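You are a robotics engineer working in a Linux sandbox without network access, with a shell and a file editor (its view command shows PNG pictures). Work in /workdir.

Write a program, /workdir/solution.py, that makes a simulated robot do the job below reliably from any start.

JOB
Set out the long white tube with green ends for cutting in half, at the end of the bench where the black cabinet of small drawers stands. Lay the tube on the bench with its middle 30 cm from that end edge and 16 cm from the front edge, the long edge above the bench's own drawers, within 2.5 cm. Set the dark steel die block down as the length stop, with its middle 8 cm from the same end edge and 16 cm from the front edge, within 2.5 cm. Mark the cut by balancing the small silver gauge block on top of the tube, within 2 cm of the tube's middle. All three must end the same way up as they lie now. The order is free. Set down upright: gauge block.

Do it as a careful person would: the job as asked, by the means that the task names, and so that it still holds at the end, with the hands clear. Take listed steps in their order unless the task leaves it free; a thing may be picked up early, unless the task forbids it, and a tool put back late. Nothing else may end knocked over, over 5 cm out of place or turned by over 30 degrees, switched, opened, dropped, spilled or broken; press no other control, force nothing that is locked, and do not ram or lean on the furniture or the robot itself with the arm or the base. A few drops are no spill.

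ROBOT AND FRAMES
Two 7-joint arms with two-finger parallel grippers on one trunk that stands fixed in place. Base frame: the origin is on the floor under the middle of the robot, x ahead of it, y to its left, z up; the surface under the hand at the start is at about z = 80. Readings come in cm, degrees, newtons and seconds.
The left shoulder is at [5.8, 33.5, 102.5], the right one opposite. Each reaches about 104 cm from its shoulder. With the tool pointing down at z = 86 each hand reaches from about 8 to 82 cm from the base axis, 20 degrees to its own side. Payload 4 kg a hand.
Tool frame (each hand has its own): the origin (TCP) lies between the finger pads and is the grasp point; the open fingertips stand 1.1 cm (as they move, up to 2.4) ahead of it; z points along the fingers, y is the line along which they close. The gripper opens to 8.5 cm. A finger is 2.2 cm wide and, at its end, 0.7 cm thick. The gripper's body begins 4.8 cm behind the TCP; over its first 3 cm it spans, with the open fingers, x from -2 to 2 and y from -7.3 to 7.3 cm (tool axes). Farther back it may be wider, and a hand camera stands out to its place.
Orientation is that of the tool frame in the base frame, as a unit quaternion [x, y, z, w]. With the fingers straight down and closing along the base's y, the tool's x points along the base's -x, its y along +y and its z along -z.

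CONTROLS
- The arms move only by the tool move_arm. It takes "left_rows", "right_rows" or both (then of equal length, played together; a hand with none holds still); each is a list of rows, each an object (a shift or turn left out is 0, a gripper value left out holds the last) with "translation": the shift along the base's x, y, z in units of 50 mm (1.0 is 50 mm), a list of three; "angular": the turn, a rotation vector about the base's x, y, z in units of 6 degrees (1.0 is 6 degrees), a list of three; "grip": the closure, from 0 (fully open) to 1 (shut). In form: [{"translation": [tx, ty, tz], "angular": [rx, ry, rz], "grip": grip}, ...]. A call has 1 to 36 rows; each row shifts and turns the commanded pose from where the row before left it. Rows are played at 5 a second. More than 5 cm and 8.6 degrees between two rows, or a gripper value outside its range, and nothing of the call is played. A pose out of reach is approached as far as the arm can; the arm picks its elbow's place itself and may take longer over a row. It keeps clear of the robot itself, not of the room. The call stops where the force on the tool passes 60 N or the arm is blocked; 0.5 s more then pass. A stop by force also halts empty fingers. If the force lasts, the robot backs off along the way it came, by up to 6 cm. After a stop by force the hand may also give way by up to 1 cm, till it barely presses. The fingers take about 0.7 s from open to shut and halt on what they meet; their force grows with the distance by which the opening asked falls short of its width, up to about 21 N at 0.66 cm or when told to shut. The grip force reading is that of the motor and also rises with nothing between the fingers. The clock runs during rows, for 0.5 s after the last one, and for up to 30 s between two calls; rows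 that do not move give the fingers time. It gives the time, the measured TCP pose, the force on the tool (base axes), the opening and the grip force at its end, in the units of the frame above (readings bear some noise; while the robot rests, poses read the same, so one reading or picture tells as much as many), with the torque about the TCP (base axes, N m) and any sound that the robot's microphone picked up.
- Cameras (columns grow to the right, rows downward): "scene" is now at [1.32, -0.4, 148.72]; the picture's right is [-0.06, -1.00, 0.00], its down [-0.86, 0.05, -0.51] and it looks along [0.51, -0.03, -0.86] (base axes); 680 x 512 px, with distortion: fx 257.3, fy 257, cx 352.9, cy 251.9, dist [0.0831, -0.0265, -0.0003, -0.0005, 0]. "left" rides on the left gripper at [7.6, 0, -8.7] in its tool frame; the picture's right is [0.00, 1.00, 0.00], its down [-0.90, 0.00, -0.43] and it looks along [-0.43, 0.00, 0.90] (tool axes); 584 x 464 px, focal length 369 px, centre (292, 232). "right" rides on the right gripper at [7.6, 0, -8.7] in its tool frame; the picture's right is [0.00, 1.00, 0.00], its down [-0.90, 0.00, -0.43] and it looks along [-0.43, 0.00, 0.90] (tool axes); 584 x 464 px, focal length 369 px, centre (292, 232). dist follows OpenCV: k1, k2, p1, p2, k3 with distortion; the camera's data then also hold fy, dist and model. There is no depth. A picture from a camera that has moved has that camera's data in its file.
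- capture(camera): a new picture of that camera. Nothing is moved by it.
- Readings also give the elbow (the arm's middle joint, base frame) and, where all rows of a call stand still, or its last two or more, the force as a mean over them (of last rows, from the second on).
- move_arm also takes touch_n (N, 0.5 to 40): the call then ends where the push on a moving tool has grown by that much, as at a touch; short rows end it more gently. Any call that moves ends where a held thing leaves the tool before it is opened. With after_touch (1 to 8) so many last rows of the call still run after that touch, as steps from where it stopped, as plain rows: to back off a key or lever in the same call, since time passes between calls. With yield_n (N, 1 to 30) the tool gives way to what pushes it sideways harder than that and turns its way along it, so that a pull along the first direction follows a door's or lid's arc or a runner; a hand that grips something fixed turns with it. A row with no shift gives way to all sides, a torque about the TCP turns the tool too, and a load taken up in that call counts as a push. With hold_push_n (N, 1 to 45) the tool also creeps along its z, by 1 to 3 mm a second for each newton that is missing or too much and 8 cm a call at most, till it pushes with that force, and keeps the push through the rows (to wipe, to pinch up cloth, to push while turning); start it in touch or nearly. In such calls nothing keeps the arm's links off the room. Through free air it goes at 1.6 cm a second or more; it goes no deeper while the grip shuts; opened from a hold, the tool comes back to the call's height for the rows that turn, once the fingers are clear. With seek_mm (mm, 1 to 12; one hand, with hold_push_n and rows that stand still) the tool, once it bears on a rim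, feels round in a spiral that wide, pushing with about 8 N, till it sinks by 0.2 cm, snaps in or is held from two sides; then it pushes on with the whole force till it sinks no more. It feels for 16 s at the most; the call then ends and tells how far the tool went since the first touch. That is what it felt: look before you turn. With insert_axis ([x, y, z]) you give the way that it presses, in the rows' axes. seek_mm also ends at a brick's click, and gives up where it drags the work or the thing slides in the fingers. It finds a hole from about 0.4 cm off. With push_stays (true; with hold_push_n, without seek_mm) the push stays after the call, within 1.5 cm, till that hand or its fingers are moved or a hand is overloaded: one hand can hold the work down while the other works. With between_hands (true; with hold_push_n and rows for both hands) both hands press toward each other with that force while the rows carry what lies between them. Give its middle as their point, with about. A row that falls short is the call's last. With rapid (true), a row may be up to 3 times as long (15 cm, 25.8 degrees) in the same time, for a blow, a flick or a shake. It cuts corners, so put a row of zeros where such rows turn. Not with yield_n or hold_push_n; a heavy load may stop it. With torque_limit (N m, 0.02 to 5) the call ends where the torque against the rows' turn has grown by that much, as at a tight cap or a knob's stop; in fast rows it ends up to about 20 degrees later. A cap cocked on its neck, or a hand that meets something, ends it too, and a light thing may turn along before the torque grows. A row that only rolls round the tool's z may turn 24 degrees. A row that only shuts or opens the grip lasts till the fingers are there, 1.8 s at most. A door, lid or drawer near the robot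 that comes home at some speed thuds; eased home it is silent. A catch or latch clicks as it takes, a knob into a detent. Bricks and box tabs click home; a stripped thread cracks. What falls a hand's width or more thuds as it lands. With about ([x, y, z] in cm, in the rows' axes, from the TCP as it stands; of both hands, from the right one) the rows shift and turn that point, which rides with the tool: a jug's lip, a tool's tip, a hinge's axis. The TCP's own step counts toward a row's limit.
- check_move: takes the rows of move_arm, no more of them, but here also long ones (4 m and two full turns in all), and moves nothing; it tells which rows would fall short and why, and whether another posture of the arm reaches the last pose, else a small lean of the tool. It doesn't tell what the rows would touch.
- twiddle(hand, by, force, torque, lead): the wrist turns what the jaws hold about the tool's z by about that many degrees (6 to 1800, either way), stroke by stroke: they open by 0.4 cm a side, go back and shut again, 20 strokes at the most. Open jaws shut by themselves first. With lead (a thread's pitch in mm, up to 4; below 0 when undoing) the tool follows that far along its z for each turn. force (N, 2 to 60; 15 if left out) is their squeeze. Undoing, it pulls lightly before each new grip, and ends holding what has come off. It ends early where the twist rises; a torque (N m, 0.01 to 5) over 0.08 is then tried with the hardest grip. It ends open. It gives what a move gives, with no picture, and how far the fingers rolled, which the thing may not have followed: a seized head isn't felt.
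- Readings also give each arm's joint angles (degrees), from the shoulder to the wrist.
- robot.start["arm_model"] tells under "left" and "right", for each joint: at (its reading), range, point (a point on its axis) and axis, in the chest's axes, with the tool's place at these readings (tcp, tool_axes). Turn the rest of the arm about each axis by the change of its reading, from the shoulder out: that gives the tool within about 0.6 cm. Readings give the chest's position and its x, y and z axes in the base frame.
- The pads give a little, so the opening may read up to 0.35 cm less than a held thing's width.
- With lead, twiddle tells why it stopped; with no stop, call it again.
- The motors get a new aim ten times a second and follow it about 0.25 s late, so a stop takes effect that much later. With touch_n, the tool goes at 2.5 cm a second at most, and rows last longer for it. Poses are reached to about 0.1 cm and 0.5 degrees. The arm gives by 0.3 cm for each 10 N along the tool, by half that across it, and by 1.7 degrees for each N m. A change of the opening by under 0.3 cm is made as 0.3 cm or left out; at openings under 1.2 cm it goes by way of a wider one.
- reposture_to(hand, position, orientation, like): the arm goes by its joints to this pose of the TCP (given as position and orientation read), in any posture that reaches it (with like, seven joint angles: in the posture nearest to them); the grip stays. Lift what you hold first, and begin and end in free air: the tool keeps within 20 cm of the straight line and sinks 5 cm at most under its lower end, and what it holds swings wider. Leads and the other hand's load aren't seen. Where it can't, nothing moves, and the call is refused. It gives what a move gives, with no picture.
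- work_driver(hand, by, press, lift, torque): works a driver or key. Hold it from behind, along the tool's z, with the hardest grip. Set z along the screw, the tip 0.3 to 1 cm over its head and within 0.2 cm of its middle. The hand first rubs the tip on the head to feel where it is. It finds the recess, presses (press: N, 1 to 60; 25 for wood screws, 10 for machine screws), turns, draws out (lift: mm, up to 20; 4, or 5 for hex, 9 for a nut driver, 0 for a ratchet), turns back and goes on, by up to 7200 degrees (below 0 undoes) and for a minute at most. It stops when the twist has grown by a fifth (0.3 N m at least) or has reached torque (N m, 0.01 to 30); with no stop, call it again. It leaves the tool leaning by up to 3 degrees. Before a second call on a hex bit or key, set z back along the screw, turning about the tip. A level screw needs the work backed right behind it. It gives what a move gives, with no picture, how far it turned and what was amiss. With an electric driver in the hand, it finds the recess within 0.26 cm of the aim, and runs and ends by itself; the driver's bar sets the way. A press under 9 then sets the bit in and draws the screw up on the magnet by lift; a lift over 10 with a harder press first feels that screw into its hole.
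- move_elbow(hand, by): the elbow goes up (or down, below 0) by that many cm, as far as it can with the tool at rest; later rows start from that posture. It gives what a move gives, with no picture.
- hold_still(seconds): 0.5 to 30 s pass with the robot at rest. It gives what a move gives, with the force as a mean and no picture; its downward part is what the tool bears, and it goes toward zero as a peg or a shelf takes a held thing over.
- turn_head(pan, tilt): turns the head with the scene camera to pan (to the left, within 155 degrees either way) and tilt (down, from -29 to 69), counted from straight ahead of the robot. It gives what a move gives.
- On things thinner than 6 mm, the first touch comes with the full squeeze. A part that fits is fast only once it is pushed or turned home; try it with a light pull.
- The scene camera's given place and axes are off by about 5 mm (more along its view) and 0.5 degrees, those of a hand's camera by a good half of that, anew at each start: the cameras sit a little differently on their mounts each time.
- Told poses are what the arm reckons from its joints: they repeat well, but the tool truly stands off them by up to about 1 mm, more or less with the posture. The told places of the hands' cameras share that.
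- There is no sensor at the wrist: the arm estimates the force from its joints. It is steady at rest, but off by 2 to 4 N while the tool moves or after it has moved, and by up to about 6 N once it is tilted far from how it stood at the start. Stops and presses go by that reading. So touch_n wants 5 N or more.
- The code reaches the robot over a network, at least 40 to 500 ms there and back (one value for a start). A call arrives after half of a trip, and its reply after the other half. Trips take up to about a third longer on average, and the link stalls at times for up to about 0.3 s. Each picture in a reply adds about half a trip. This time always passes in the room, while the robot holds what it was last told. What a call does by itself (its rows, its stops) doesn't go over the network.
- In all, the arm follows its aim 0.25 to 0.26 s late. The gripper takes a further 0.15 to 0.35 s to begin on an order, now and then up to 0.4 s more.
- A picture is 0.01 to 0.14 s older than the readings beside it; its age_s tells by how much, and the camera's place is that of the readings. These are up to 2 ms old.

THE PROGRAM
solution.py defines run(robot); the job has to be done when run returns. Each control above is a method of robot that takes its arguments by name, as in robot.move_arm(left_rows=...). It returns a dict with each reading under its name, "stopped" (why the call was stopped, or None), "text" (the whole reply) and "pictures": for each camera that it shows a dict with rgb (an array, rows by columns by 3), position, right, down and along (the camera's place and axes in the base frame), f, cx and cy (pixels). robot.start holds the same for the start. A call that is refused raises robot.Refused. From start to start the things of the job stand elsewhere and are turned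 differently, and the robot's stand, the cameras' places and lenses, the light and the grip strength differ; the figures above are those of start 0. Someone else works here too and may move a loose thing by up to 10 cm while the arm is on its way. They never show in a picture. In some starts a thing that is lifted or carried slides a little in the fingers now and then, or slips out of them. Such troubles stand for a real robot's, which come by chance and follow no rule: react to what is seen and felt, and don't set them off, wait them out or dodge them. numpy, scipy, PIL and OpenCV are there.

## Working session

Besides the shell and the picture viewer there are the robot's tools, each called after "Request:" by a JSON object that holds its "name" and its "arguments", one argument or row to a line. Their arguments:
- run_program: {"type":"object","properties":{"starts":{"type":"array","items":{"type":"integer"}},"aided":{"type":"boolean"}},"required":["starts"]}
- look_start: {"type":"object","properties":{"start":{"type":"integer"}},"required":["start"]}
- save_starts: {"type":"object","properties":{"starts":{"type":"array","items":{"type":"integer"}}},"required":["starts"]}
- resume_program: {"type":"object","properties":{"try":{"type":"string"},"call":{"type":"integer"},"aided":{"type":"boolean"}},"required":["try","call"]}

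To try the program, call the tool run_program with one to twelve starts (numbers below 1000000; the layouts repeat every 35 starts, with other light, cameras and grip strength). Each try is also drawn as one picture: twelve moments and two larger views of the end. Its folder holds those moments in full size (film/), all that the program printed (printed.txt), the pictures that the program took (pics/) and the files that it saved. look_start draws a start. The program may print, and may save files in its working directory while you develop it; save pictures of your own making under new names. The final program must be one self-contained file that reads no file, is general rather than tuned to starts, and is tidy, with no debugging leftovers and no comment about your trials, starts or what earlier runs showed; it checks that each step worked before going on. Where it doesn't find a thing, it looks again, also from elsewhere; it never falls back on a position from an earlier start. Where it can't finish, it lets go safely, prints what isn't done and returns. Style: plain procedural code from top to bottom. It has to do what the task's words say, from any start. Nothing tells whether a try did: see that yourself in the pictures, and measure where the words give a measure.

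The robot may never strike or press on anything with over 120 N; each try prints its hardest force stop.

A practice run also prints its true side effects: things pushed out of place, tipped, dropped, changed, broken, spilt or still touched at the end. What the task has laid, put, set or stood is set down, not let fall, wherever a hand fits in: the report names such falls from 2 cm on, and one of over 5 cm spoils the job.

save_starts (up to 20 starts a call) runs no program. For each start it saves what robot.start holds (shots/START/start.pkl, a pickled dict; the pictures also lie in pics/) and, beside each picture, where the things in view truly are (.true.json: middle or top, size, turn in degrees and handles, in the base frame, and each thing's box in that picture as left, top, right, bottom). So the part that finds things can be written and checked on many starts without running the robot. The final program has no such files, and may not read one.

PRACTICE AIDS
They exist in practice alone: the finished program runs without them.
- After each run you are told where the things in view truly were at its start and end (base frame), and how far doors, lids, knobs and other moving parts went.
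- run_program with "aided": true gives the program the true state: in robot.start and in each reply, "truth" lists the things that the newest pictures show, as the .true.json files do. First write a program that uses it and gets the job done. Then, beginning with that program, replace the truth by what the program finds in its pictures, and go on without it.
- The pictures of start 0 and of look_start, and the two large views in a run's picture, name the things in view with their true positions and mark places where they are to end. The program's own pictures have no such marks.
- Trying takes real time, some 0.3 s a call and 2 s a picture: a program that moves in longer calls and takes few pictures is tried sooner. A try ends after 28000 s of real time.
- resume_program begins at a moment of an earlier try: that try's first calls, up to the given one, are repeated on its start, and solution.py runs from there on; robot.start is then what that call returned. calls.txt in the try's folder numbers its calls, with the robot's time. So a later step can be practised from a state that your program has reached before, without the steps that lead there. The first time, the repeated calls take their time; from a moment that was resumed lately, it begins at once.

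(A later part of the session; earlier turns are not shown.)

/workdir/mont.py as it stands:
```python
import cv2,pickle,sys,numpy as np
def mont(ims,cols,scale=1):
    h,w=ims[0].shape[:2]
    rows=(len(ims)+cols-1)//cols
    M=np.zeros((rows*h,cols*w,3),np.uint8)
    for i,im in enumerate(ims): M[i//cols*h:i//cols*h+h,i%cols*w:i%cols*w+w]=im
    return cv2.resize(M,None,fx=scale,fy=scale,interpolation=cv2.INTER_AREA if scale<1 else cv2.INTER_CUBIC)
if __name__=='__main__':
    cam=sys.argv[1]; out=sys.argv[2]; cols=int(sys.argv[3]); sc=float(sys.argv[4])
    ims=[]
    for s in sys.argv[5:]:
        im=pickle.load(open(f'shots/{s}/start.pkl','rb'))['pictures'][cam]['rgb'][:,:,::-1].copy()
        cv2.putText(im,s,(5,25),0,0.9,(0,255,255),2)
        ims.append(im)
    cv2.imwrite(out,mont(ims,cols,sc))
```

View /workdir/view/a.png

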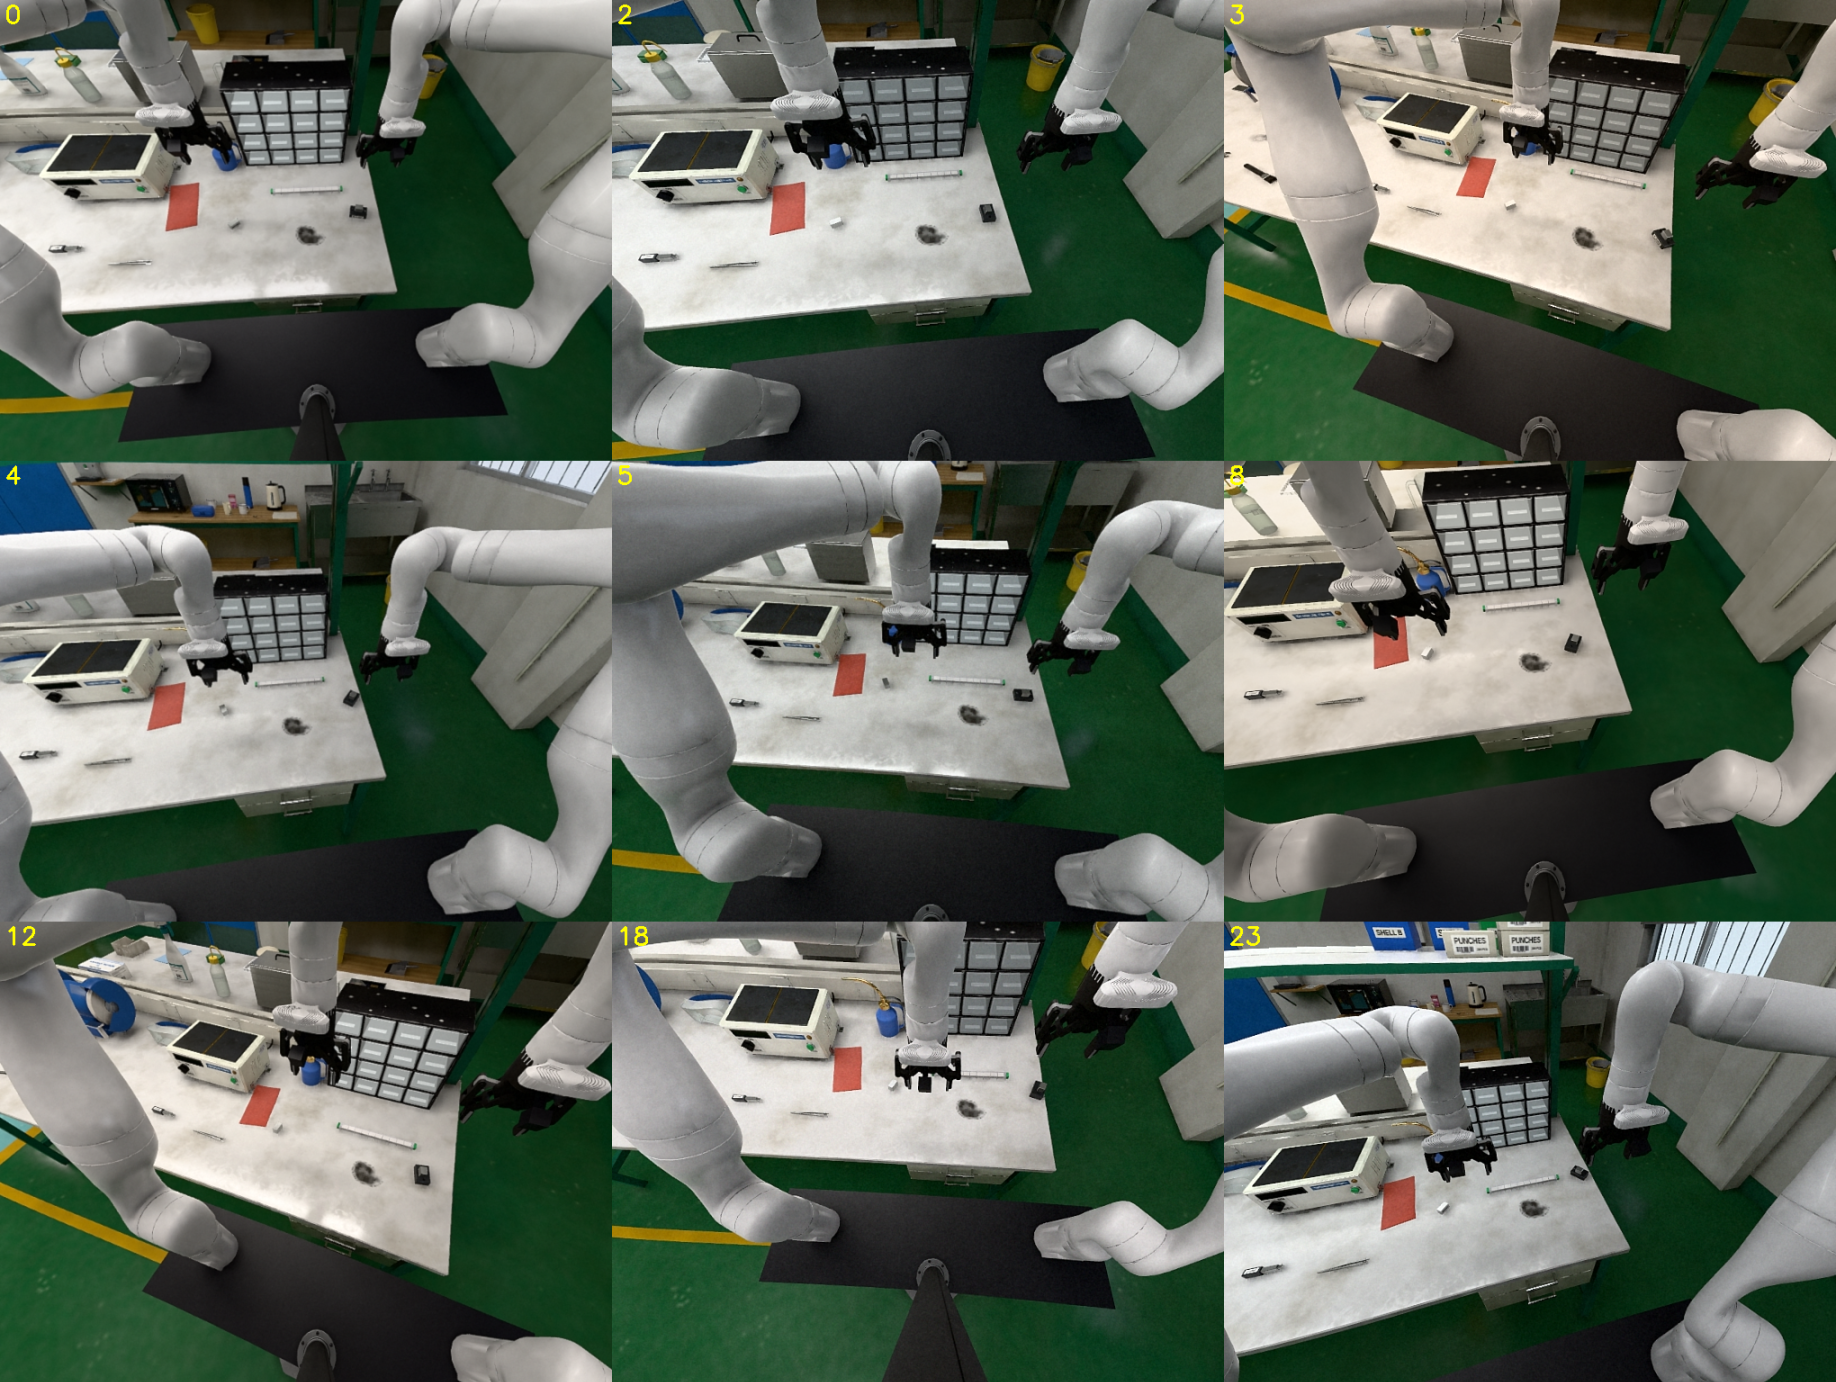

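View /workdir/view/b.png

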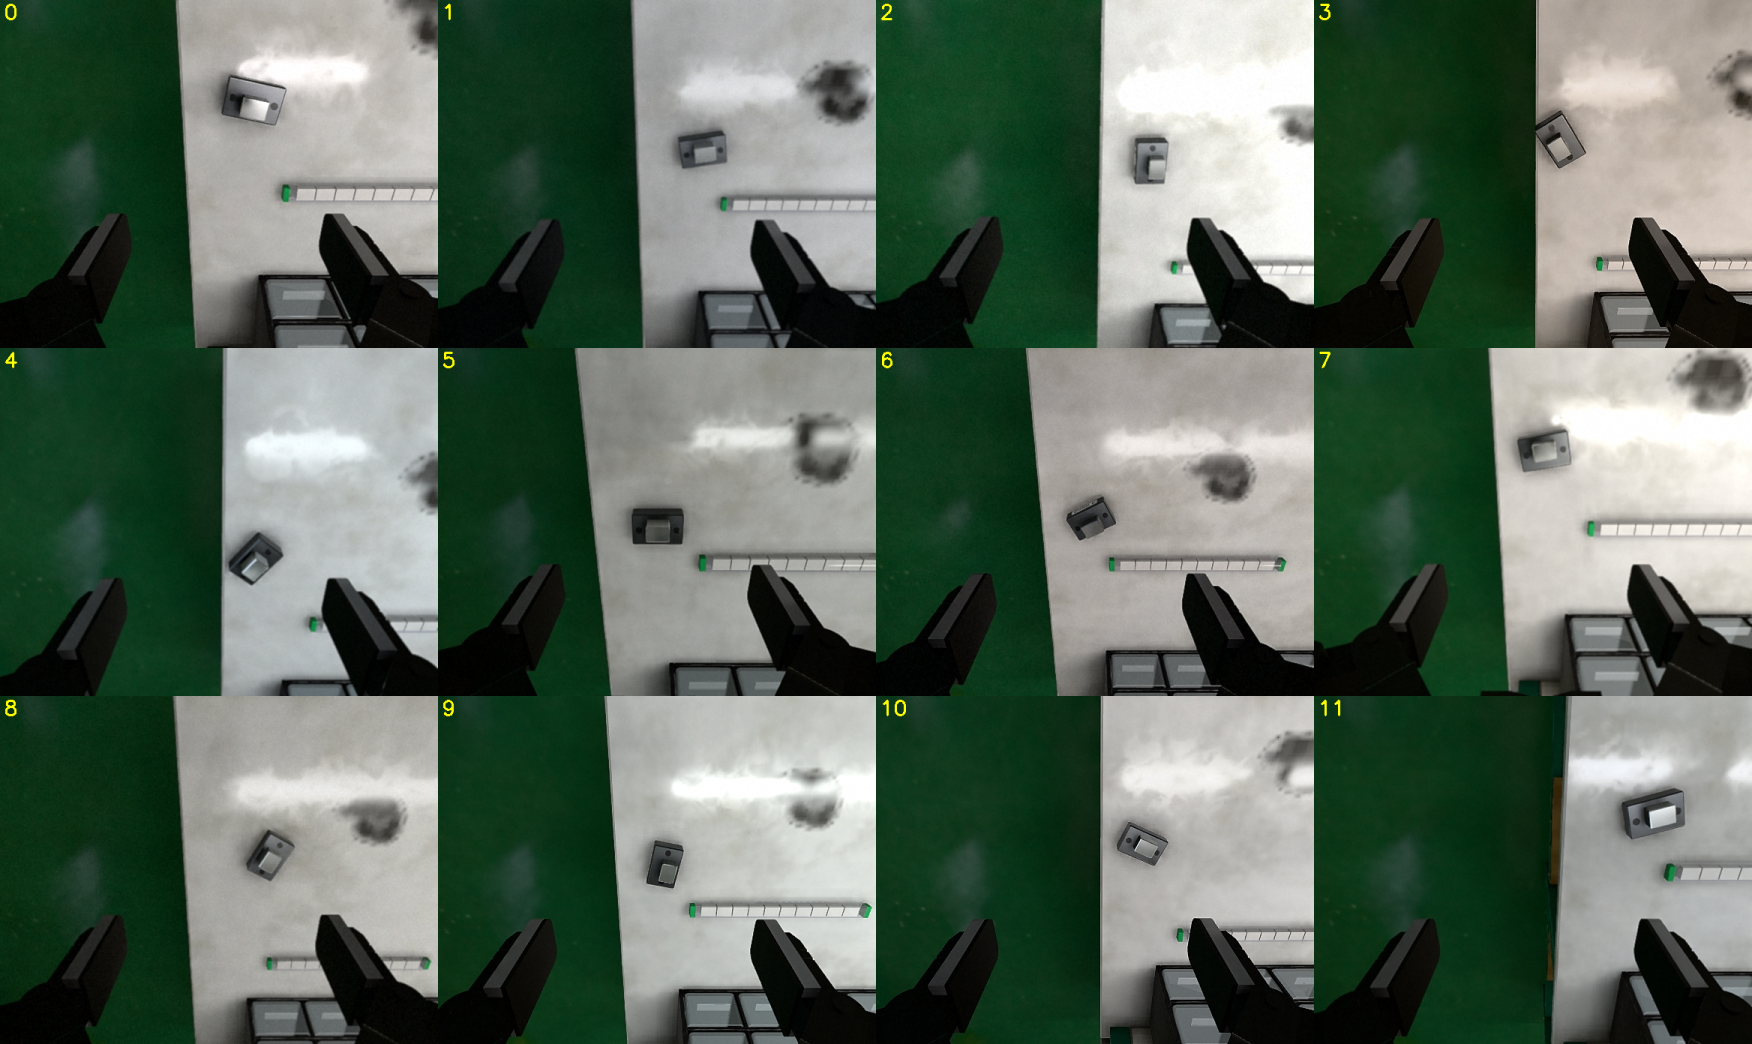

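View /workdir/view/c.png

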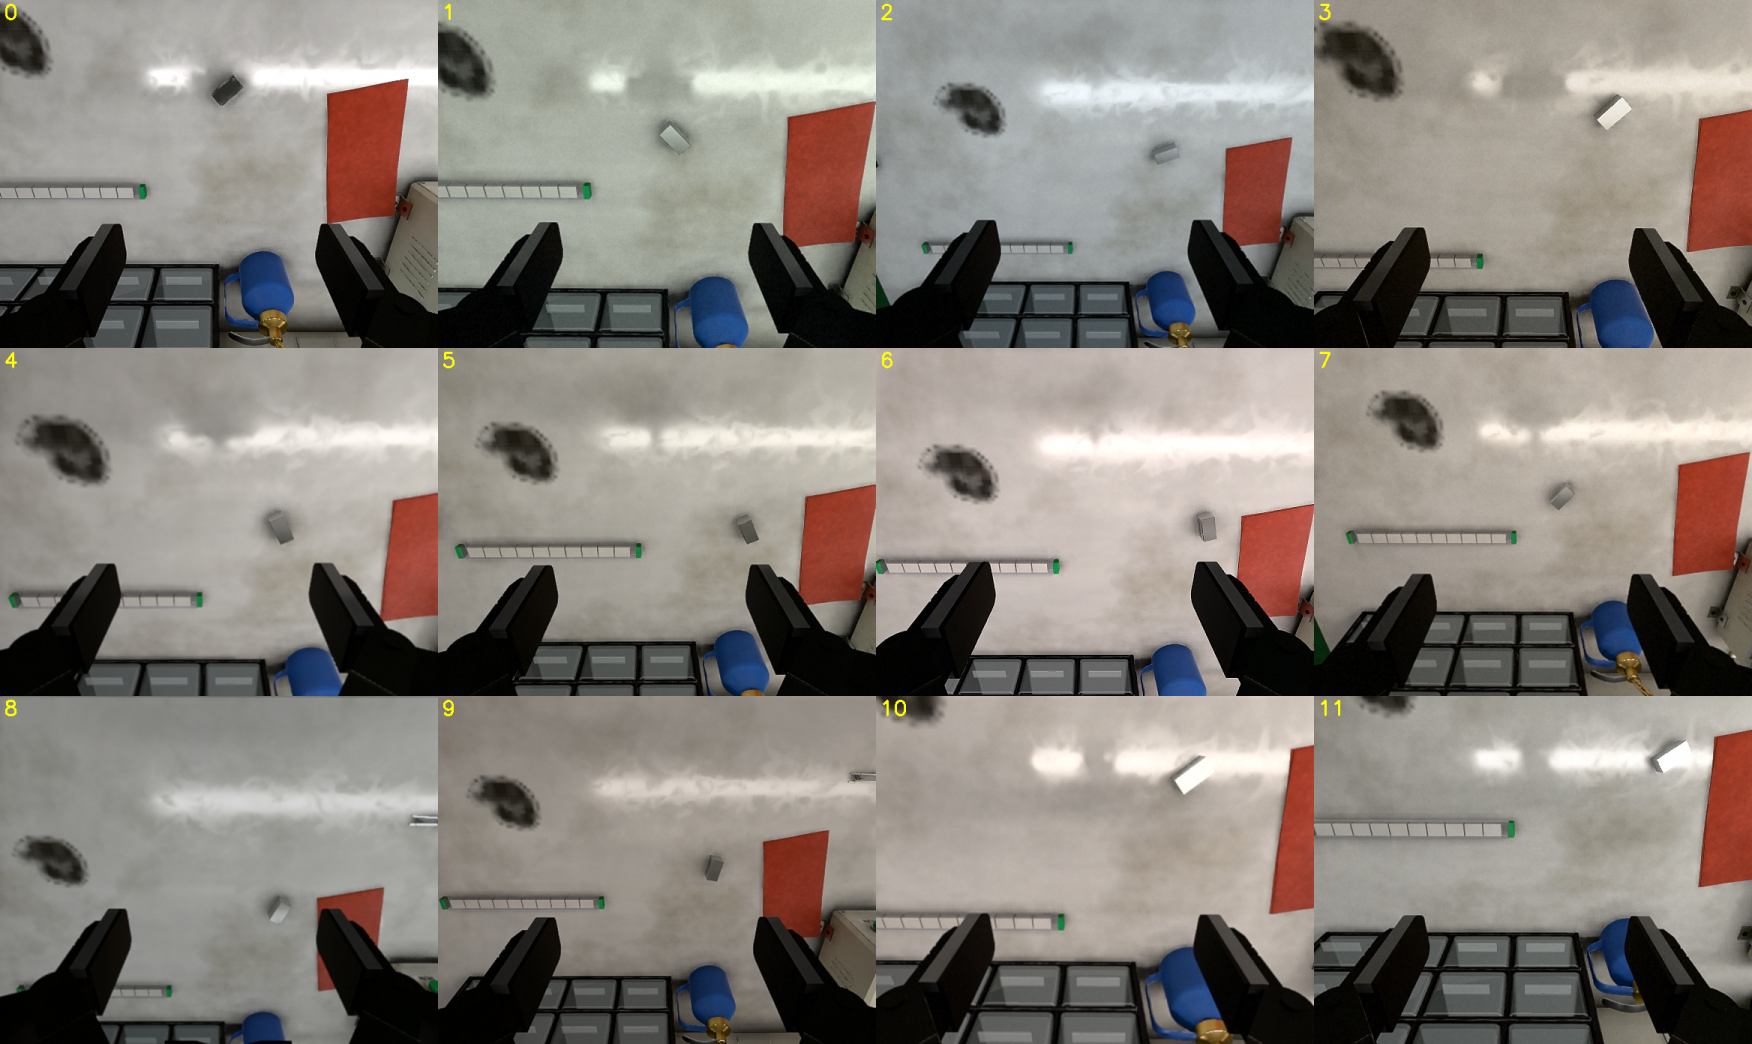

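```bash
cd /workdir; cat > solution.py <<'E'
import numpy as np, pickle
from scipy.spatial.transform import Rotation as Rot
DOWN=Rot.from_quat([0,1,0,0])
def ori(yaw,lean=0): return Rot.from_euler('z',yaw,degrees=True)*Rot.from_euler('y',-lean,degrees=True)*DOWN
def run(robot):
    S={'r':robot.start}; T={}; n=[0]
    def note(r,tag):
        S['r']=r
        tr=r.get('truth')
        if tr:
            for t in (tr['things'] if isinstance(tr,dict) else tr): T[t['name']]=t
        print(tag,{k:v for k,v in r.items() if k not in('pictures','text','truth','arm_model','chest axes','chest position')},list(r.get('pictures',{})))
    note(robot.start,'start')
    print(type(robot.start['truth']))
    def go(h,p,R,grip=None,step=3.0,**kw):
        p0=np.array(S['r'][h+'_position']);R0=Rot.from_quat(S['r'][h+'_orientation'])
        d=np.array(p)-p0; w=(R*R0.inv()).as_rotvec(degrees=True)
        k=int(max(1,np.ceil(np.linalg.norm(d)/step),np.ceil(np.linalg.norm(w)/7)))
        row={'translation':list(d/k/5),'angular':list(w/k/6)}
        if grip is not None: row['grip']=grip
        r=robot.move_arm(**{h+'_rows':[row]*k},**kw)
        note(r,f'go {h} {np.round(p,2)}')
        return r
    def snap(c):
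        r=robot.capture(camera=c); note(r,'cap')
    r=robot.turn_head(pan=0,tilt=58); note(r,'head')
    r=go('right',[38,-22,108],ori(0)); print(r['text']); snap('right')
    g=T['gauge block']; c=np.array(g['centre']); yaw=g['yaw']%180
    go('left',[c[0],c[1],100],ori(0)); snap('left')
    go('left',[c[0],c[1],89],ori(0)); snap('left')
    go('left',[c[0],c[1],89],ori(yaw)); snap('left')
    go('left',[c[0],c[1],85],ori(yaw)); snap('left')
    go('left',[c[0],c[1],89],ori(90)); snap('left')
    go('left',[40,15,89],ori(90))
    for gr in (0,0.25,0.5,0.75,1.0):
        go('left',[40,15,85],ori(90),grip=gr)
        note(robot.hold_still(seconds=1),'still')
        go('left',[40,15,80.5],ori(90),step=0.2,touch_n=6)
        note(robot.hold_still(seconds=0.5),'still')
        go('left',[40,15,85],ori(90))
    go('left',[40,35,105],ori(0),grip=0)
    d=T['crimp die']; c=np.array(d['centre']); yaw=d['yaw']%180-180
    go('right',[c[0],c[1],92],ori(0)); snap('right')
    go('right',[c[0],c[1],90],ori(yaw/2)); snap('right')
    go('right',[c[0],c[1],90],ori(yaw)); snap('right')
    go('right',[c[0],c[1],95],ori(yaw/2))
    t=T['shipping tube']; c=np.array(t['centre'])
    go('right',[c[0]-12,c[1],95],ori(0,25)); snap('right')
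    go('right',[c[0]-5,c[1],88],ori(0,30)); snap('right')
    go('right',[c[0]-5,c[1]-12,88],ori(0,30)); snap('right')
    go('right',[c[0]-15,c[1]-12,100],ori(0,0))
E
```

```text
(no output)
```

Request:
{"name": "run_program", "arguments": {
  "starts": [22],
  "aided": true
}}

```text
start 22: the program crashed; ended at 4 s after 3 calls; force stops 0; side effects: none; picture: runs/004_start22/film.png
truly, at the start (base frame, cm): shipping tube middle [74.1, -5.5, 80.7], turned 90.0 degrees; tool bench top [60.5, 80.0, 80.0], turned 90.0 degrees; crimp die middle [53.6, -25.7, 81.9], turned -36.0 degrees; gauge block middle [52.8, 22.5, 81.0], turned 41.0 degrees; rag middle [60.1, 39.5, 80.2], its own corners [[70.8, 36.8, 80.1], [70.7, 36.9, 80.3], [51.2, 33.7, 80.3], [51.1, 33.5, 80.1]], 59% lying open; oil can middle [80.0, 30.1, 89.3], turned -90.0 degrees; top left small parts cabinet drawer middle [86.5, 14.6, 104.8], slid to 0.0 (shut 0.0, open 12.5); second left small parts cabinet drawer middle [86.5, 14.6, 97.5], slid to 0.0 (shut 0.0, open 12.5); third left small parts cabinet drawer middle [86.5, 14.6, 90.2], slid to 0.0 (shut 0.0, open 12.5); top second small parts cabinet drawer middle [86.5, 4.9, 104.8], slid to 0.0 (shut 0.0, open 12.5); second second small parts cabinet drawer middle [86.5, 4.9, 97.5], slid to 0.0 (shut 0.0, open 12.5); demagnetiser run button middle [62.2, 50.8, 86.8], slid to -0.0 (shut 0.0, open 0.4); third second small parts cabinet drawer middle [86.5, 4.9, 90.2], slid to 0.0 (shut 0.0, open 12.5); bottom left small parts cabinet drawer middle [86.5, 14.6, 82.9], slid to 0.0 (shut 0.0, open 12.5); tweezers middle [41.0, 50.0, 80.5], turned -90.0 degrees; top third small parts cabinet drawer middle [86.5, -4.8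, 104.8], slid to 0.0 (shut 0.0, open 12.5)
truly, at the end (base frame, cm): shipping tube middle [74.1, -5.5, 80.7], turned 90.0 degrees; tool bench top [60.5, 80.0, 80.0], turned 90.0 degrees; crimp die middle [53.6, -25.7, 81.9], turned -36.0 degrees; gauge block middle [52.8, 22.5, 81.0], turned 41.0 degrees; rag middle [60.1, 39.5, 80.2], its own corners [[70.8, 36.8, 80.1], [70.7, 36.9, 80.3], [51.2, 33.7, 80.3], [51.1, 33.5, 80.1]], 59% lying open; oil can middle [80.0, 30.1, 89.3], turned -90.0 degrees; top left small parts cabinet drawer middle [86.5, 14.6, 104.8], slid to 0.0 (shut 0.0, open 12.5); second left small parts cabinet drawer middle [86.5, 14.6, 97.5], slid to 0.0 (shut 0.0, open 12.5); third left small parts cabinet drawer middle [86.5, 14.6, 90.2], slid to 0.0 (shut 0.0, open 12.5); top second small parts cabinet drawer middle [86.5, 4.9, 104.8], slid to 0.0 (shut 0.0, open 12.5); second second small parts cabinet drawer middle [86.5, 4.9, 97.5], slid to 0.0 (shut 0.0, open 12.5); demagnetiser run button middle [62.2, 50.8, 86.8], slid to -0.0 (shut 0.0, open 0.4); third second small parts cabinet drawer middle [86.5, 4.9, 90.2], slid to 0.0 (shut 0.0, open 12.5); bottom left small parts cabinet drawer middle [86.5, 14.6, 82.9], slid to 0.0 (shut 0.0, open 12.5); tweezers middle [41.0, 50.0, 80.5], turned -90.0 degrees; top third small parts cabinet drawer middle [86.5, -4.8, 104.8], slid to 0.0 (shut 0.0, open 12.5)
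truly, parts that move: top left small parts cabinet drawer slides from 0 (shut) to 125 (open) mm: 0 at the start, 0 to 0 on the way, 0 at the end; second left small parts cabinet drawer slides from 0 (shut) to 125 (open) mm: 0 at the start, 0 to 0 on the way, 0 at the end; third left small parts cabinet drawer slides from 0 (shut) to 125 (open) mm: 0 at the start, 0 to 0 on the way, 0 at the end; top second small parts cabinet drawer slides from 0 (shut) to 125 (open) mm: 0 at the start, 0 to 0 on the way, 0 at the end; second second small parts cabinet drawer slides from 0 (shut) to 125 (open) mm: 0 at the start, 0 to 0 on the way, 0 at the end; demagnetiser run button slides from 0 (shut) to 4 (open) mm: -0 at the start, -0 to -0 on the way, -0 at the end; third second small parts cabinet drawer slides from 0 (shut) to 125 (open) mm: 0 at the start, 0 to 0 on the way, 0 at the end; bottom left small parts cabinet drawer slides from 0 (shut) to 125 (open) mm: 0 at the start, 0 to 0 on the way, 0 at the end
t_orientation': [0.0, 1.0, 0.001, 0.0], 'right_ft_force': [-0.2, 0.3, 0.1], 'right_wrist_torque': [-0.04, -0.03, -0.01], 'right_width': 8.51, 'right_grip_force': 0.1, 'right_joint angles': [-43.8, 35.4, -84.6, 88.5, 35.1, 88.1, 139.1], 'right_elbow': [22.4, -50.29, 137.19], 'head pan, tilt': [-0.1, 57.9]} []
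go right [ 38 -22 108] {'stopped': None, 'time': 2.9, 'left_position': [51.57, 17.09, 102.2], 'left_orientation': [-0.001, 1.0, 0.0, -0.001], 'left_ft_force': [1.1, 1.0, 0.1], 'left_wrist_torque': [-0.19, 0.11, -0.2], 'left_width': 8.51, 'left_grip_force': 0.1, 'left_joint angles': [2.9, 27.5, -26.3, 78.0, 12.1, 77.3, 150.7], 'left_elbow': [25.19, 32.6, 139.9], 'right_position': [37.97, -21.97, 108.02], 'right_orientation': [0.0, 1.0, -0.001, 0.002], 'right_ft_force': [1.3, -1.0, -0.9], 'right_wrist_torque': [0.36, 0.2, -0.06], 'right_width': 8.51, 'right_grip_force': 0.0, 'right_joint angles': [-43.9, 25.9, -91.7, 94.7, 26.1, 86.5, 130.4], 'right_elbow': [17.99, -46.19, 140.58], "right joints allow a turn about the tool's z of": [330.0, -80.0], 'head pan, tilt': [-0.1, 57.9]} []
time: 2.9
left_position: [51.57, 17.09, 102.2]
left_orientation: [-0.001, 1.0, 0.0, -0.001]
left_ft_force: [1.1, 1.0, 0.1]
left_wrist_torque: [-0.19, 0.11, -0.2]
left_width: 8.51
left_grip_force: 0.1
left_joint angles: [2.9, 27.5, -26.3, 78.0, 12.1, 77.3, 150.7]
left_elbow: [25.19, 32.6, 139.9]
right_position: [37.97, -21.97, 108.02]
right_orientation: [0.0, 1.0, -0.001, 0.002]
right_ft_force: [1.3, -1.0, -0.9]
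right_wrist_torque: [0.36, 0.2, -0.06]
right_width: 8.51
right_grip_force: 0.0
right_joint angles: [-43.9, 25.9, -91.7, 94.7, 26.1, 86.5, 130.4]
right_elbow: [17.99, -46.19, 140.58]
right joints allow a turn about the tool's z of: [330.0, -80.0]
chest position: [0.02, -0.0, 102.46]
chest axes: [[1.0, 0.0, 0.0], [0.0, 1.0, 0.0], [0.0, 0.0, 1.0]]
head pan, tilt: [-0.1, 57.9]
cap {'stopped': None, 'taken': ''} ['right']
Traceback (most recent call last):
  File "solution.py", line 29, in run
    go('left',[c[0],c[1],100],ori(0)); snap('left')
    ~~^^^^^^^^^^^^^^^^^^^^^^^^^^^^^^^
  File "solution.py", line 16, in go
    p0=np.array(S['r'][h+'_position']);R0=Rot.from_quat(S['r'][h+'_orientation'])
                ~~~~~~^^^^^^^^^^^^^^^
KeyError: 'left_position'
```

```bash
cd /workdir; python3 - <<'E'
s=open('solution.py').read()
s=s.replace("        S['r']=r\n","        if 'left_position' in r: S['r']=r\n")
s=s.replace("""print(tag,{k:v for k,v in r.items() if k not in('pictures','text','truth','arm_model','chest axes','chest position')},list(r.get('pictures',{})))""","""h=S.get('h','right'); print(tag,[v for k,v in r.items() if k.startswith(h) or k in('stopped','time')])""")
s=s.replace("        p0=np.array(S","        S['h']=h\n        p0=np.array(S").replace("; print(r['text'])","")
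open('solution.py','w').write(s)
E
```

```text
(no output)
```

Request:
{"name": "run_program", "arguments": {
  "starts": [22],
  "aided": true
}}

```text
start 22: the program ran to its end; ended at 89 s after 54 calls; force stops 0; side effects: none; picture: runs/005_start22/film.png
truly, at the start (base frame, cm): shipping tube middle [74.1, -5.5, 80.7], turned 90.0 degrees; tool bench top [60.5, 80.0, 80.0], turned 90.0 degrees; crimp die middle [53.6, -25.7, 81.9], turned -36.0 degrees; gauge block middle [52.8, 22.5, 81.0], turned 41.0 degrees; rag middle [60.1, 39.5, 80.2], its own corners [[70.8, 36.8, 80.1], [70.7, 36.9, 80.3], [51.2, 33.7, 80.3], [51.1, 33.5, 80.1]], 59% lying open; oil can middle [80.0, 30.1, 89.3], turned -90.0 degrees; top left small parts cabinet drawer middle [86.5, 14.6, 104.8], slid to 0.0 (shut 0.0, open 12.5); second left small parts cabinet drawer middle [86.5, 14.6, 97.5], slid to 0.0 (shut 0.0, open 12.5); third left small parts cabinet drawer middle [86.5, 14.6, 90.2], slid to 0.0 (shut 0.0, open 12.5); top second small parts cabinet drawer middle [86.5, 4.9, 104.8], slid to 0.0 (shut 0.0, open 12.5); second second small parts cabinet drawer middle [86.5, 4.9, 97.5], slid to 0.0 (shut 0.0, open 12.5); demagnetiser run button middle [62.2, 50.8, 86.8], slid to -0.0 (shut 0.0, open 0.4); third second small parts cabinet drawer middle [86.5, 4.9, 90.2], slid to 0.0 (shut 0.0, open 12.5); bottom left small parts cabinet drawer middle [86.5, 14.6, 82.9], slid to 0.0 (shut 0.0, open 12.5); tweezers middle [41.0, 50.0, 80.5], turned -90.0 degrees; top third small parts cabinet drawer middle [86.5, -4.8, 104.8], slid to 0.0 (shut 0.0, open 12.5)
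truly, at the end (base frame, cm): shipping tube middle [74.1, -5.5, 80.7], turned 90.0 degrees; tool bench top [60.5, 80.0, 80.0], turned 90.0 degrees; crimp die middle [53.6, -25.7, 81.9], turned -36.0 degrees; gauge block middle [52.8, 22.5, 81.0], turned 41.0 degrees; second right small parts cabinet drawer middle [86.5, -14.5, 97.5], slid to 0.0 (shut 0.0, open 12.5); top right small parts cabinet drawer middle [86.5, -14.5, 104.8], slid to 0.0 (shut 0.0, open 12.5); tweezers middle [41.0, 50.0, 80.5], turned -90.0 degrees; third right small parts cabinet drawer middle [86.5, -14.5, 90.2], slid to 0.0 (shut 0.0, open 12.5); second third small parts cabinet drawer middle [86.5, -4.8, 97.5], slid to 0.0 (shut 0.0, open 12.5); top third small parts cabinet drawer middle [86.5, -4.8, 104.8], slid to 0.0 (shut 0.0, open 12.5); third third small parts cabinet drawer middle [86.5, -4.8, 90.2], slid to 0.0 (shut 0.0, open 12.5); rag middle [60.1, 39.5, 80.2], its own corners [[70.8, 36.8, 80.1], [70.7, 36.9, 80.3], [51.2, 33.7, 80.3], [51.1, 33.5, 80.1]], 59% lying open; bottom right small parts cabinet drawer middle [86.5, -14.5, 82.9], slid to 0.0 (shut 0.0, open 12.5); bottom third small parts cabinet drawer middle [86.5, -4.8, 82.9], slid to 0.0 (shut 0.0, open 12.5); second second small parts cabinet drawer middle [86.5, 4.9, 97.5], slid to 0.0 (shut 0.0, open 12.5); top second small parts cabinet drawer middle [86.5, 4.9, 104.8], slid to 0.0 (shut 0.0, open 12.5)
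truly, parts that move: top left small parts cabinet drawer slides from 0 (shut) to 125 (open) mm: 0 at the start, 0 to 0 on the way, 0 at the end; second left small parts cabinet drawer slides from 0 (shut) to 125 (open) mm: 0 at the start, 0 to 0 on the way, 0 at the end; third left small parts cabinet drawer slides from 0 (shut) to 125 (open) mm: 0 at the start, 0 to 0 on the way, 0 at the end; top second small parts cabinet drawer slides from 0 (shut) to 125 (open) mm: 0 at the start, 0 to 0 on the way, 0 at the end; second second small parts cabinet drawer slides from 0 (shut) to 125 (open) mm: 0 at the start, 0 to 0 on the way, 0 at the end; demagnetiser run button slides from 0 (shut) to 4 (open) mm: -0 at the start, -0 to -0 on the way, -0 at the end; third second small parts cabinet drawer slides from 0 (shut) to 125 (open) mm: 0 at the start, 0 to 0 on the way, 0 at the end; bottom left small parts cabinet drawer slides from 0 (shut) to 125 (open) mm: 0 at the start, 0 to 0 on the way, 0 at the end
, [0.6, 1.3, 1.2], [0.69, 1.3, 1.23], [-0.11, -0.06, -0.39], 0.0, 18.3, [25.5, 29.4, -3.2, 116.0, 2.9, 34.6, 59.1], [24.8, 24.6, 139.2]]
go left [40 15 85] [None, 66.7, [40.04, 15.03, 85.0], [0.708, -0.706, 0.001, -0.001], [-0.7, -0.1, -0.4], [0.06, -0.37, -0.12], 0.0, 18.7, [24.9, 26.2, -3.7, 114.5, 2.7, 39.2, 59.4], [23.11, 25.69, 140.19], [180.0, -300.0]]
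go left [ 40  35 105] [None, 70.8, [39.98, 35.03, 105.03], [0.003, 1.0, 0.003, 0.001], [-0.5, -0.6, -0.9], [0.21, -0.26, -0.13], 8.47, 0.0, [-49.9, 10.1, -54.2, 99.2, 8.8, 75.0, 174.1], [9.8, 38.81, 144.01], [60.0, -350.0]]
go right [ 53.6 -25.7  92. ] [None, 73.2, [53.61, -25.62, 91.94], [-0.001, 1.0, 0.001, -0.002], [-1.7, 0.5, 0.3], [-0.1, -0.17, 0.09], 8.51, 0.1, [-27.5, 48.7, -68.5, 88.8, 46.2, 74.9, 133.2], [33.28, -48.3, 130.69], [360.0, -60.0]]
cap [None]
go right [ 53.6 -25.7  90. ] [None, 75.1, [53.61, -25.75, 89.98], [0.158, 0.987, 0.0, 0.002], [1.9, -0.2, 0.7], [0.15, 0.32, 0.1], 8.51, 0.1, [-26.0, 47.4, -62.9, 90.8, 44.5, 69.8, 116.2], [33.11, -47.2, 131.4], [360.0, -70.0]]
cap [None]
go right [ 53.6 -25.7  90. ] [None, 77.1, [53.64, -25.67, 90.05], [0.309, 0.951, -0.001, 0.001], [-0.8, -0.9, -0.2], [0.3, -0.12, -0.02], 8.51, 0.1, [-24.6, 45.7, -59.5, 90.7, 41.8, 68.3, 100.4], [32.71, -46.1, 132.3], [360.0, -90.0]]
cap [None]
go right [ 53.6 -25.7  95. ] [None, 79.0, [53.54, -25.81, 95.02], [0.154, 0.988, 0.0, -0.003], [-1.2, -0.1, -2.3], [0.23, -0.12, 0.01], 8.51, 0.0, [-27.1, 44.6, -66.3, 86.0, 41.2, 76.7, 119.5], [31.51, -47.1, 132.79], [360.0, -70.0]]
go right [62.1 -5.5 95. ] [None, 81.4, [62.21, -5.36, 95.02], [0.003, 0.976, 0.0, 0.219], [-0.9, -2.1, -0.4], [0.28, -0.14, 0.01], 8.51, 0.0, [2.7, 46.0, -57.0, 82.7, 64.7, 63.0, 106.4], [35.91, -32.4, 132.09], [360.0, -70.0]]
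cap [None]
go right [69.1 -5.5 88. ] [None, 83.6, [69.0, -5.49, 88.02], [-0.002, 0.967, -0.001, 0.256], [-1.4, -0.2, 1.3], [-0.08, -0.19, -0.02], 8.51, 0.1, [4.7, 54.8, -50.7, 79.4, 75.4, 55.3, 103.5], [40.0, -31.0, 127.22], [360.0, -70.0]]
cap [None]
go right [ 69.1 -17.5  88. ] [None, 85.9, [69.08, -17.55, 88.04], [-0.001, 0.965, 0.002, 0.262], [-0.5, 0.0, 0.6], [0.03, 0.03, -0.16], 8.51, 0.0, [-11.5, 50.5, -52.3, 91.3, 78.0, 46.7, 106.3], [37.3, -40.2, 129.71], [360.0, -70.0]]
cap [None]
go right [ 59.1 -17.5 100. ] [None, 88.5, [59.14, -17.48, 99.99], [0.001, 1.0, 0.002, 0.0], [-0.8, -0.7, -1.6], [0.26, 0.01, -0.01], 8.51, 0.0, [-10.5, 49.0, -64.4, 63.7, 42.7, 89.8, 136.4], [36.7, -39.6, 130.5], [350.0, -50.0]]
```

```bash
cd /workdir; ls runs/005_start22 runs/005_start22/pics; head -c 900 runs/005_start22/calls.txt; grep -v '^cap' runs/005_start22/printed.txt | cut -c1-210 | sed -n 4,38p; python3 - <<'E'
import glob,cv2
from mont import mont
fs=sorted(glob.glob('runs/005_start22/pics/*.png'))
fs=[f for f in fs if not f.split('/')[-1].startswith('000')]
cv2.imwrite('view/a.png',mont([cv2.imread(f) for f in fs],3,1))
E
```

```text
runs/005_start22:
calls.txt
film
film.png
pics
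printed.txt
solution.py

runs/005_start22/pics:
000_left.json
000_left.png
000_right.json
000_right.png
000_scene.json
000_scene.png
003_right.json
003_right.png
005_left.json
005_left.png
008_left.json
008_left.png
010_left.json
010_left.png
012_left.json
012_left.png
015_left.json
015_left.png
053_right.json
053_right.png
055_right.json
055_right.png
058_right.json
058_right.png
061_right.json
061_right.png
064_right.json
064_right.png
066_right.json
066_right.png
1 1.3 s turn_head
2 2.9 s move_arm
3 3.2 s capture
4 4.6 s move_arm
5 5.0 s capture
6 6.8 s move_arm
7 7.1 s capture
8 9.3 s move_arm
9 9.6 s capture
10 11.2 s move_arm
11 11.5 s capture
12 13.9 s move_arm
13 14.3 s capture
14 16.3 s move_arm
15 17.5 s move_arm
16 19.3 s hold_still
17 24.5 s move_arm
18 25.8 s hold_still
19 27.1 s move_arm
20 28.6 s move_arm
21 30.4 s hold_still
22 35.0 s move_arm
23 36.3 s hold_still
24 37.5 s move_arm
25 39.1 s move_arm
26 40.9 s hold_still
27 45.0 s move_arm
28 46.3 s hold_still
29 47.4 s move_arm
30 48.9 s move_arm
31 50.8 s hold_still
32 54.6 s move_arm
33 56.0 s hold_still
34 57.0 s move_arm
35 58.5 s move_arm
36 60.4 s hold_still
37 64.3 s move_arm
38 65.7 s hold_still
39 66.7 s move_arm
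40 70.8 s move_arm
41 73.2 s move_arm
42 73.5 s capture
43 75.1 s move_arm
44 75.5 s capture
45 77.1 s move_arm
46 77.4 s capture
47 79.0 s move_arm
48 81.4 s movgo right [ 38 -22 108] [None, 2.9, [38.03, -21.98, 107.99], [0.0, 1.0, -0.001, 0.002], [1.0, -0.9, -0.4], [0.32, 0.15, 0.0], 8.51, 0.0, [-43.9, 26.0, -91.6, 94.7, 26.2, 86.4, 130.4], [18.09, -46.19, 140.58], [3
go left [ 52.8  22.5 100. ] [None, 4.6, [52.81, 22.53, 100.04], [0.0, 1.0, -0.001, -0.001], [-2.2, -0.3, 1.1], [0.11, -0.45, -0.24], 8.51, 0.1, [-3.9, 27.8, -25.9, 81.5, 12.1, 73.5, 157.2], [25.3, 34.9, 139.8],
go left [52.8 22.5 89. ] [None, 6.8, [52.75, 22.45, 88.98], [0.0, 1.0, 0.001, 0.001], [-1.3, 0.6, 1.7], [-0.02, -0.25, -0.07], 8.51, 0.0, [-2.9, 34.5, -24.2, 92.8, 16.4, 56.1, 153.2], [29.61, 34.81, 137.3], [60
go left [52.8 22.5 89. ] [None, 9.3, [52.89, 22.49, 88.97], [-0.349, 0.937, 0.002, 0.001], [0.0, 0.9, 0.4], [-0.21, -0.43, 0.03], 8.51, 0.0, [4.4, 33.1, -12.7, 92.7, 8.7, 55.2, 119.1], [28.8, 31.8, 137.8], [100
go left [52.8 22.5 85. ] [None, 11.2, [52.78, 22.51, 85.01], [-0.352, 0.936, -0.003, 0.0], [-1.0, 1.1, 2.3], [-0.23, -0.5, -0.35], 8.51, 0.1, [4.2, 36.2, -12.5, 95.9, 9.4, 48.8, 118.3], [30.71, 31.7, 136.5], [1
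go left [52.8 22.5 89. ] [None, 13.9, [52.75, 22.55, 89.02], [-0.706, 0.708, -0.001, 0.0], [-1.7, -0.3, -0.2], [0.18, -0.48, -0.21], 8.51, 0.1, [12.0, 31.9, -0.6, 93.5, 0.4, 54.5, 77.5], [27.92, 28.89, 138.22],
go left [40 15 89] [None, 16.3, [39.97, 15.01, 88.97], [0.707, -0.707, 0.0, 0.0], [2.2, 0.5, 0.6], [-0.11, 0.04, -0.22], 8.51, 0.1, [26.7, 21.8, -1.3, 111.6, 0.6, 46.5, 61.6], [20.19, 26.5, 141.48], [180.0, -31
go left [40 15 85] [None, 17.5, [40.01, 15.03, 85.05], [0.708, -0.706, -0.002, 0.002], [0.0, 1.2, 2.3], [-0.23, -0.22, -0.07], 8.51, 0.0, [26.4, 26.3, -1.5, 114.1, 0.8, 39.9, 61.5], [22.9, 25.2, 140.2], [180.0,
still [None, 19.3, [40.0, 15.03, 85.08], [0.708, -0.706, -0.002, 0.002], [0.0, 1.2, 2.3], [0.0, 1.22, 2.28], [-0.23, -0.23, -0.08], 8.51, 0.0, [26.4, 26.2, -1.5, 114.2, 0.8, 39.8, 61.5], [22.9, 25.2, 140.2]]
go left [40.  15.  80.5] ["stopped in row 22 (left hand): the force on the tool changed by as much as was asked; the commanded pose now lies on the row's line, as far along as the tool got", 24.5, [40.04, 15.02
still [None, 25.8, [40.06, 15.02, 81.1], [0.708, -0.706, -0.001, 0.001], [-0.7, 0.1, 2.0], [-0.72, 0.09, 2.05], [0.07, -0.35, -0.15], 8.51, 0.0, [26.4, 31.1, -1.6, 116.3, 1.3, 32.8, 61.1], [25.7, 23.8, 138.49]]
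go left [40 15 85] [None, 27.1, [39.93, 14.99, 85.02], [-0.705, 0.709, -0.002, 0.002], [-1.1, 1.7, -1.1], [-0.15, -0.3, -0.29], 8.51, 0.1, [26.3, 26.0, -2.0, 114.8, 1.6, 39.0, 60.9], [22.81, 25.3, 140.31], [180
go left [40 15 85] [None, 28.6, [40.05, 14.99, 84.98], [-0.705, 0.709, 0.002, -0.002], [-2.1, 1.4, -1.0], [-0.06, -0.5, -0.14], 6.44, 0.1, [26.0, 26.4, -2.2, 114.1, 1.4, 39.8, 61.3], [23.12, 25.32, 140.21], [18
still [None, 30.4, [40.05, 14.98, 84.99], [-0.705, 0.709, 0.002, -0.002], [-2.1, 1.4, -1.1], [-2.08, 1.38, -1.01], [-0.05, -0.49, -0.15], 6.44, 0.0, [26.0, 26.4, -2.2, 114.1, 1.4, 39.8, 61.3], [23.0, 25.3, 140.
go left [40.  15.  80.5] ["stopped in row 18 (left hand): the force on the tool changed by as much as was asked; the commanded pose now lies on the row's line, as far along as the tool got", 35.0, [40.1, 14.95,
still [None, 36.3, [40.1, 14.95, 81.77], [0.708, -0.706, -0.001, 0.001], [0.2, -0.1, 1.7], [0.29, -0.08, 1.71], [0.01, -0.24, -0.13], 6.44, 0.1, [26.1, 30.3, -2.1, 115.9, 1.7, 34.0, 60.5], [25.3, 24.2, 138.79]]
go left [40 15 85] [None, 37.5, [40.0, 15.01, 85.05], [0.708, -0.706, -0.001, 0.001], [-2.1, -1.5, 0.9], [0.12, -0.59, -0.09], 6.44, 0.0, [25.7, 26.2, -2.6, 114.3, 1.6, 39.7, 60.6], [23.0, 25.4, 140.19], [180.0
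go left [40 15 85] [None, 39.1, [39.92, 15.02, 84.92], [-0.705, 0.709, -0.001, 0.001], [-0.8, 1.0, -0.9], [-0.14, -0.28, -0.02], 4.24, 0.0, [25.9, 26.2, -2.6, 114.8, 2.0, 38.9, 60.6], [22.93, 25.41, 140.31], [1
still [None, 40.9, [39.93, 15.01, 84.92], [-0.705, 0.709, -0.001, 0.001], [-0.9, 1.0, -1.0], [-0.88, 1.05, -0.95], [-0.11, -0.29, -0.02], 4.24, 0.1, [25.9, 26.1, -2.6, 114.8, 2.0, 38.9, 60.6], [22.93, 25.41, 14
go left [40.  15.  80.5] ["stopped in row 16 (left hand): the force on the tool changed by as much as was asked; the commanded pose now lies on the row's line, as far along as the tool got", 45.0, [39.99, 15.03
still [None, 46.3, [40.0, 15.03, 82.2], [-0.705, 0.709, -0.001, 0.001], [-0.1, 0.3, 2.2], [-0.09, 0.37, 2.29], [-0.21, -0.23, -0.16], 4.24, 0.0, [25.9, 29.5, -2.5, 116.3, 2.4, 34.1, 60.2], [24.81, 24.5, 139.09]
go left [40 15 85] [None, 47.4, [39.92, 14.97, 85.08], [0.708, -0.706, 0.001, -0.001], [0.3, -1.3, -2.0], [0.31, -0.3, -0.22], 4.24, 0.0, [25.7, 26.1, -2.9, 114.6, 2.1, 39.3, 59.8], [22.9, 25.49, 140.29], [180.
go left [40 15 85] [None, 48.9, [40.01, 15.07, 84.93], [0.708, -0.706, 0.0, -0.001], [-2.0, -0.7, 0.4], [0.06, -0.45, -0.22], 2.13, 0.0, [25.5, 26.3, -2.9, 114.5, 2.2, 39.2, 60.0], [22.98, 25.51, 140.19], [180.
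still [None, 50.8, [40.02, 15.06, 84.93], [0.708, -0.706, 0.0, -0.001], [-2.0, -0.7, 0.4], [-2.02, -0.65, 0.4], [0.06, -0.46, -0.2], 2.13, 0.1, [25.5, 26.3, -2.9, 114.5, 2.2, 39.2, 60.0], [22.98, 25.51, 140.19]
go left [40.  15.  80.5] ["stopped in row 15 (left hand): the force on the tool changed by as much as was asked; the commanded pose now lies on the row's line, as far along as the tool got", 54.6, [40.05, 15.02
still [None, 56.0, [40.06, 15.02, 82.4], [0.708, -0.706, 0.0, -0.001], [-1.2, 1.8, 1.6], [-1.15, 1.85, 1.56], [-0.18, -0.36, -0.16], 2.13, 0.1, [25.7, 29.4, -2.8, 115.9, 2.6, 34.7, 59.6], [24.81, 24.61, 139.21]
go left [40 15 85] [None, 57.0, [39.99, 15.02, 84.99], [-0.706, 0.708, 0.002, -0.002], [1.4, 0.0, -0.4], [0.04, -0.2, -0.36], 2.13, 0.1, [24.9, 26.4, -3.6, 114.2, 2.3, 39.8, 60.4], [23.2, 25.59, 140.19], [180.0
go left [40 15 85] [None, 58.5, [39.99, 15.02, 85.01], [-0.705, 0.709, 0.0, 0.001], [1.1, 0.6, -0.3], [-0.14, -0.12, -0.33], 0.0, 18.0, [25.2, 26.2, -3.5, 114.5, 2.6, 39.3, 60.0], [22.99, 25.61, 140.2], [180.0,
still [None, 60.4, [39.99, 15.02, 85.01], [-0.705, 0.709, 0.0, 0.001], [1.2, 0.5, -0.3], [1.15, 0.58, -0.33], [-0.13, -0.1, -0.32], 0.0, 18.2, [25.2, 26.2, -3.5, 114.5, 2.6, 39.3, 60.0], [22.99, 25.61, 140.2]]
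go left [40.  15.  80.5] ["stopped in row 16 (left hand): the force on the tool changed by as much as was asked; the commanded pose now lies on the row's line, as far along as the tool got", 64.3, [39.97, 14.98
still [None, 65.7, [39.97, 14.98, 82.38], [0.708, -0.706, 0.0, -0.001], [0.6, 1.3, 1.2], [0.69, 1.3, 1.23], [-0.11, -0.06, -0.39], 0.0, 18.3, [25.5, 29.4, -3.2, 116.0, 2.9, 34.6, 59.1], [24.8, 24.6, 139.2]]
go left [40 15 85] [None, 66.7, [40.04, 15.03, 85.0], [0.708, -0.706, 0.001, -0.001], [-0.7, -0.1, -0.4], [0.06, -0.37, -0.12], 0.0, 18.7, [24.9, 26.2, -3.7, 114.5, 2.7, 39.2, 59.4], [23.11, 25.69, 140.19], [18
go left [ 40  35 105] [None, 70.8, [39.98, 35.03, 105.03], [0.003, 1.0, 0.003, 0.001], [-0.5, -0.6, -0.9], [0.21, -0.26, -0.13], 8.47, 0.0, [-49.9, 10.1, -54.2, 99.2, 8.8, 75.0, 174.1], [9.8, 38.81, 144.01], [6
go right [ 53.6 -25.7  92. ] [None, 73.2, [53.61, -25.62, 91.94], [-0.001, 1.0, 0.001, -0.002], [-1.7, 0.5, 0.3], [-0.1, -0.17, 0.09], 8.51, 0.1, [-27.5, 48.7, -68.5, 88.8, 46.2, 74.9, 133.2], [33.28, -48.3, 13
go right [ 53.6 -25.7  90. ] [None, 75.1, [53.61, -25.75, 89.98], [0.158, 0.987, 0.0, 0.002], [1.9, -0.2, 0.7], [0.15, 0.32, 0.1], 8.51, 0.1, [-26.0, 47.4, -62.9, 90.8, 44.5, 69.8, 116.2], [33.11, -47.2, 131.4]
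```

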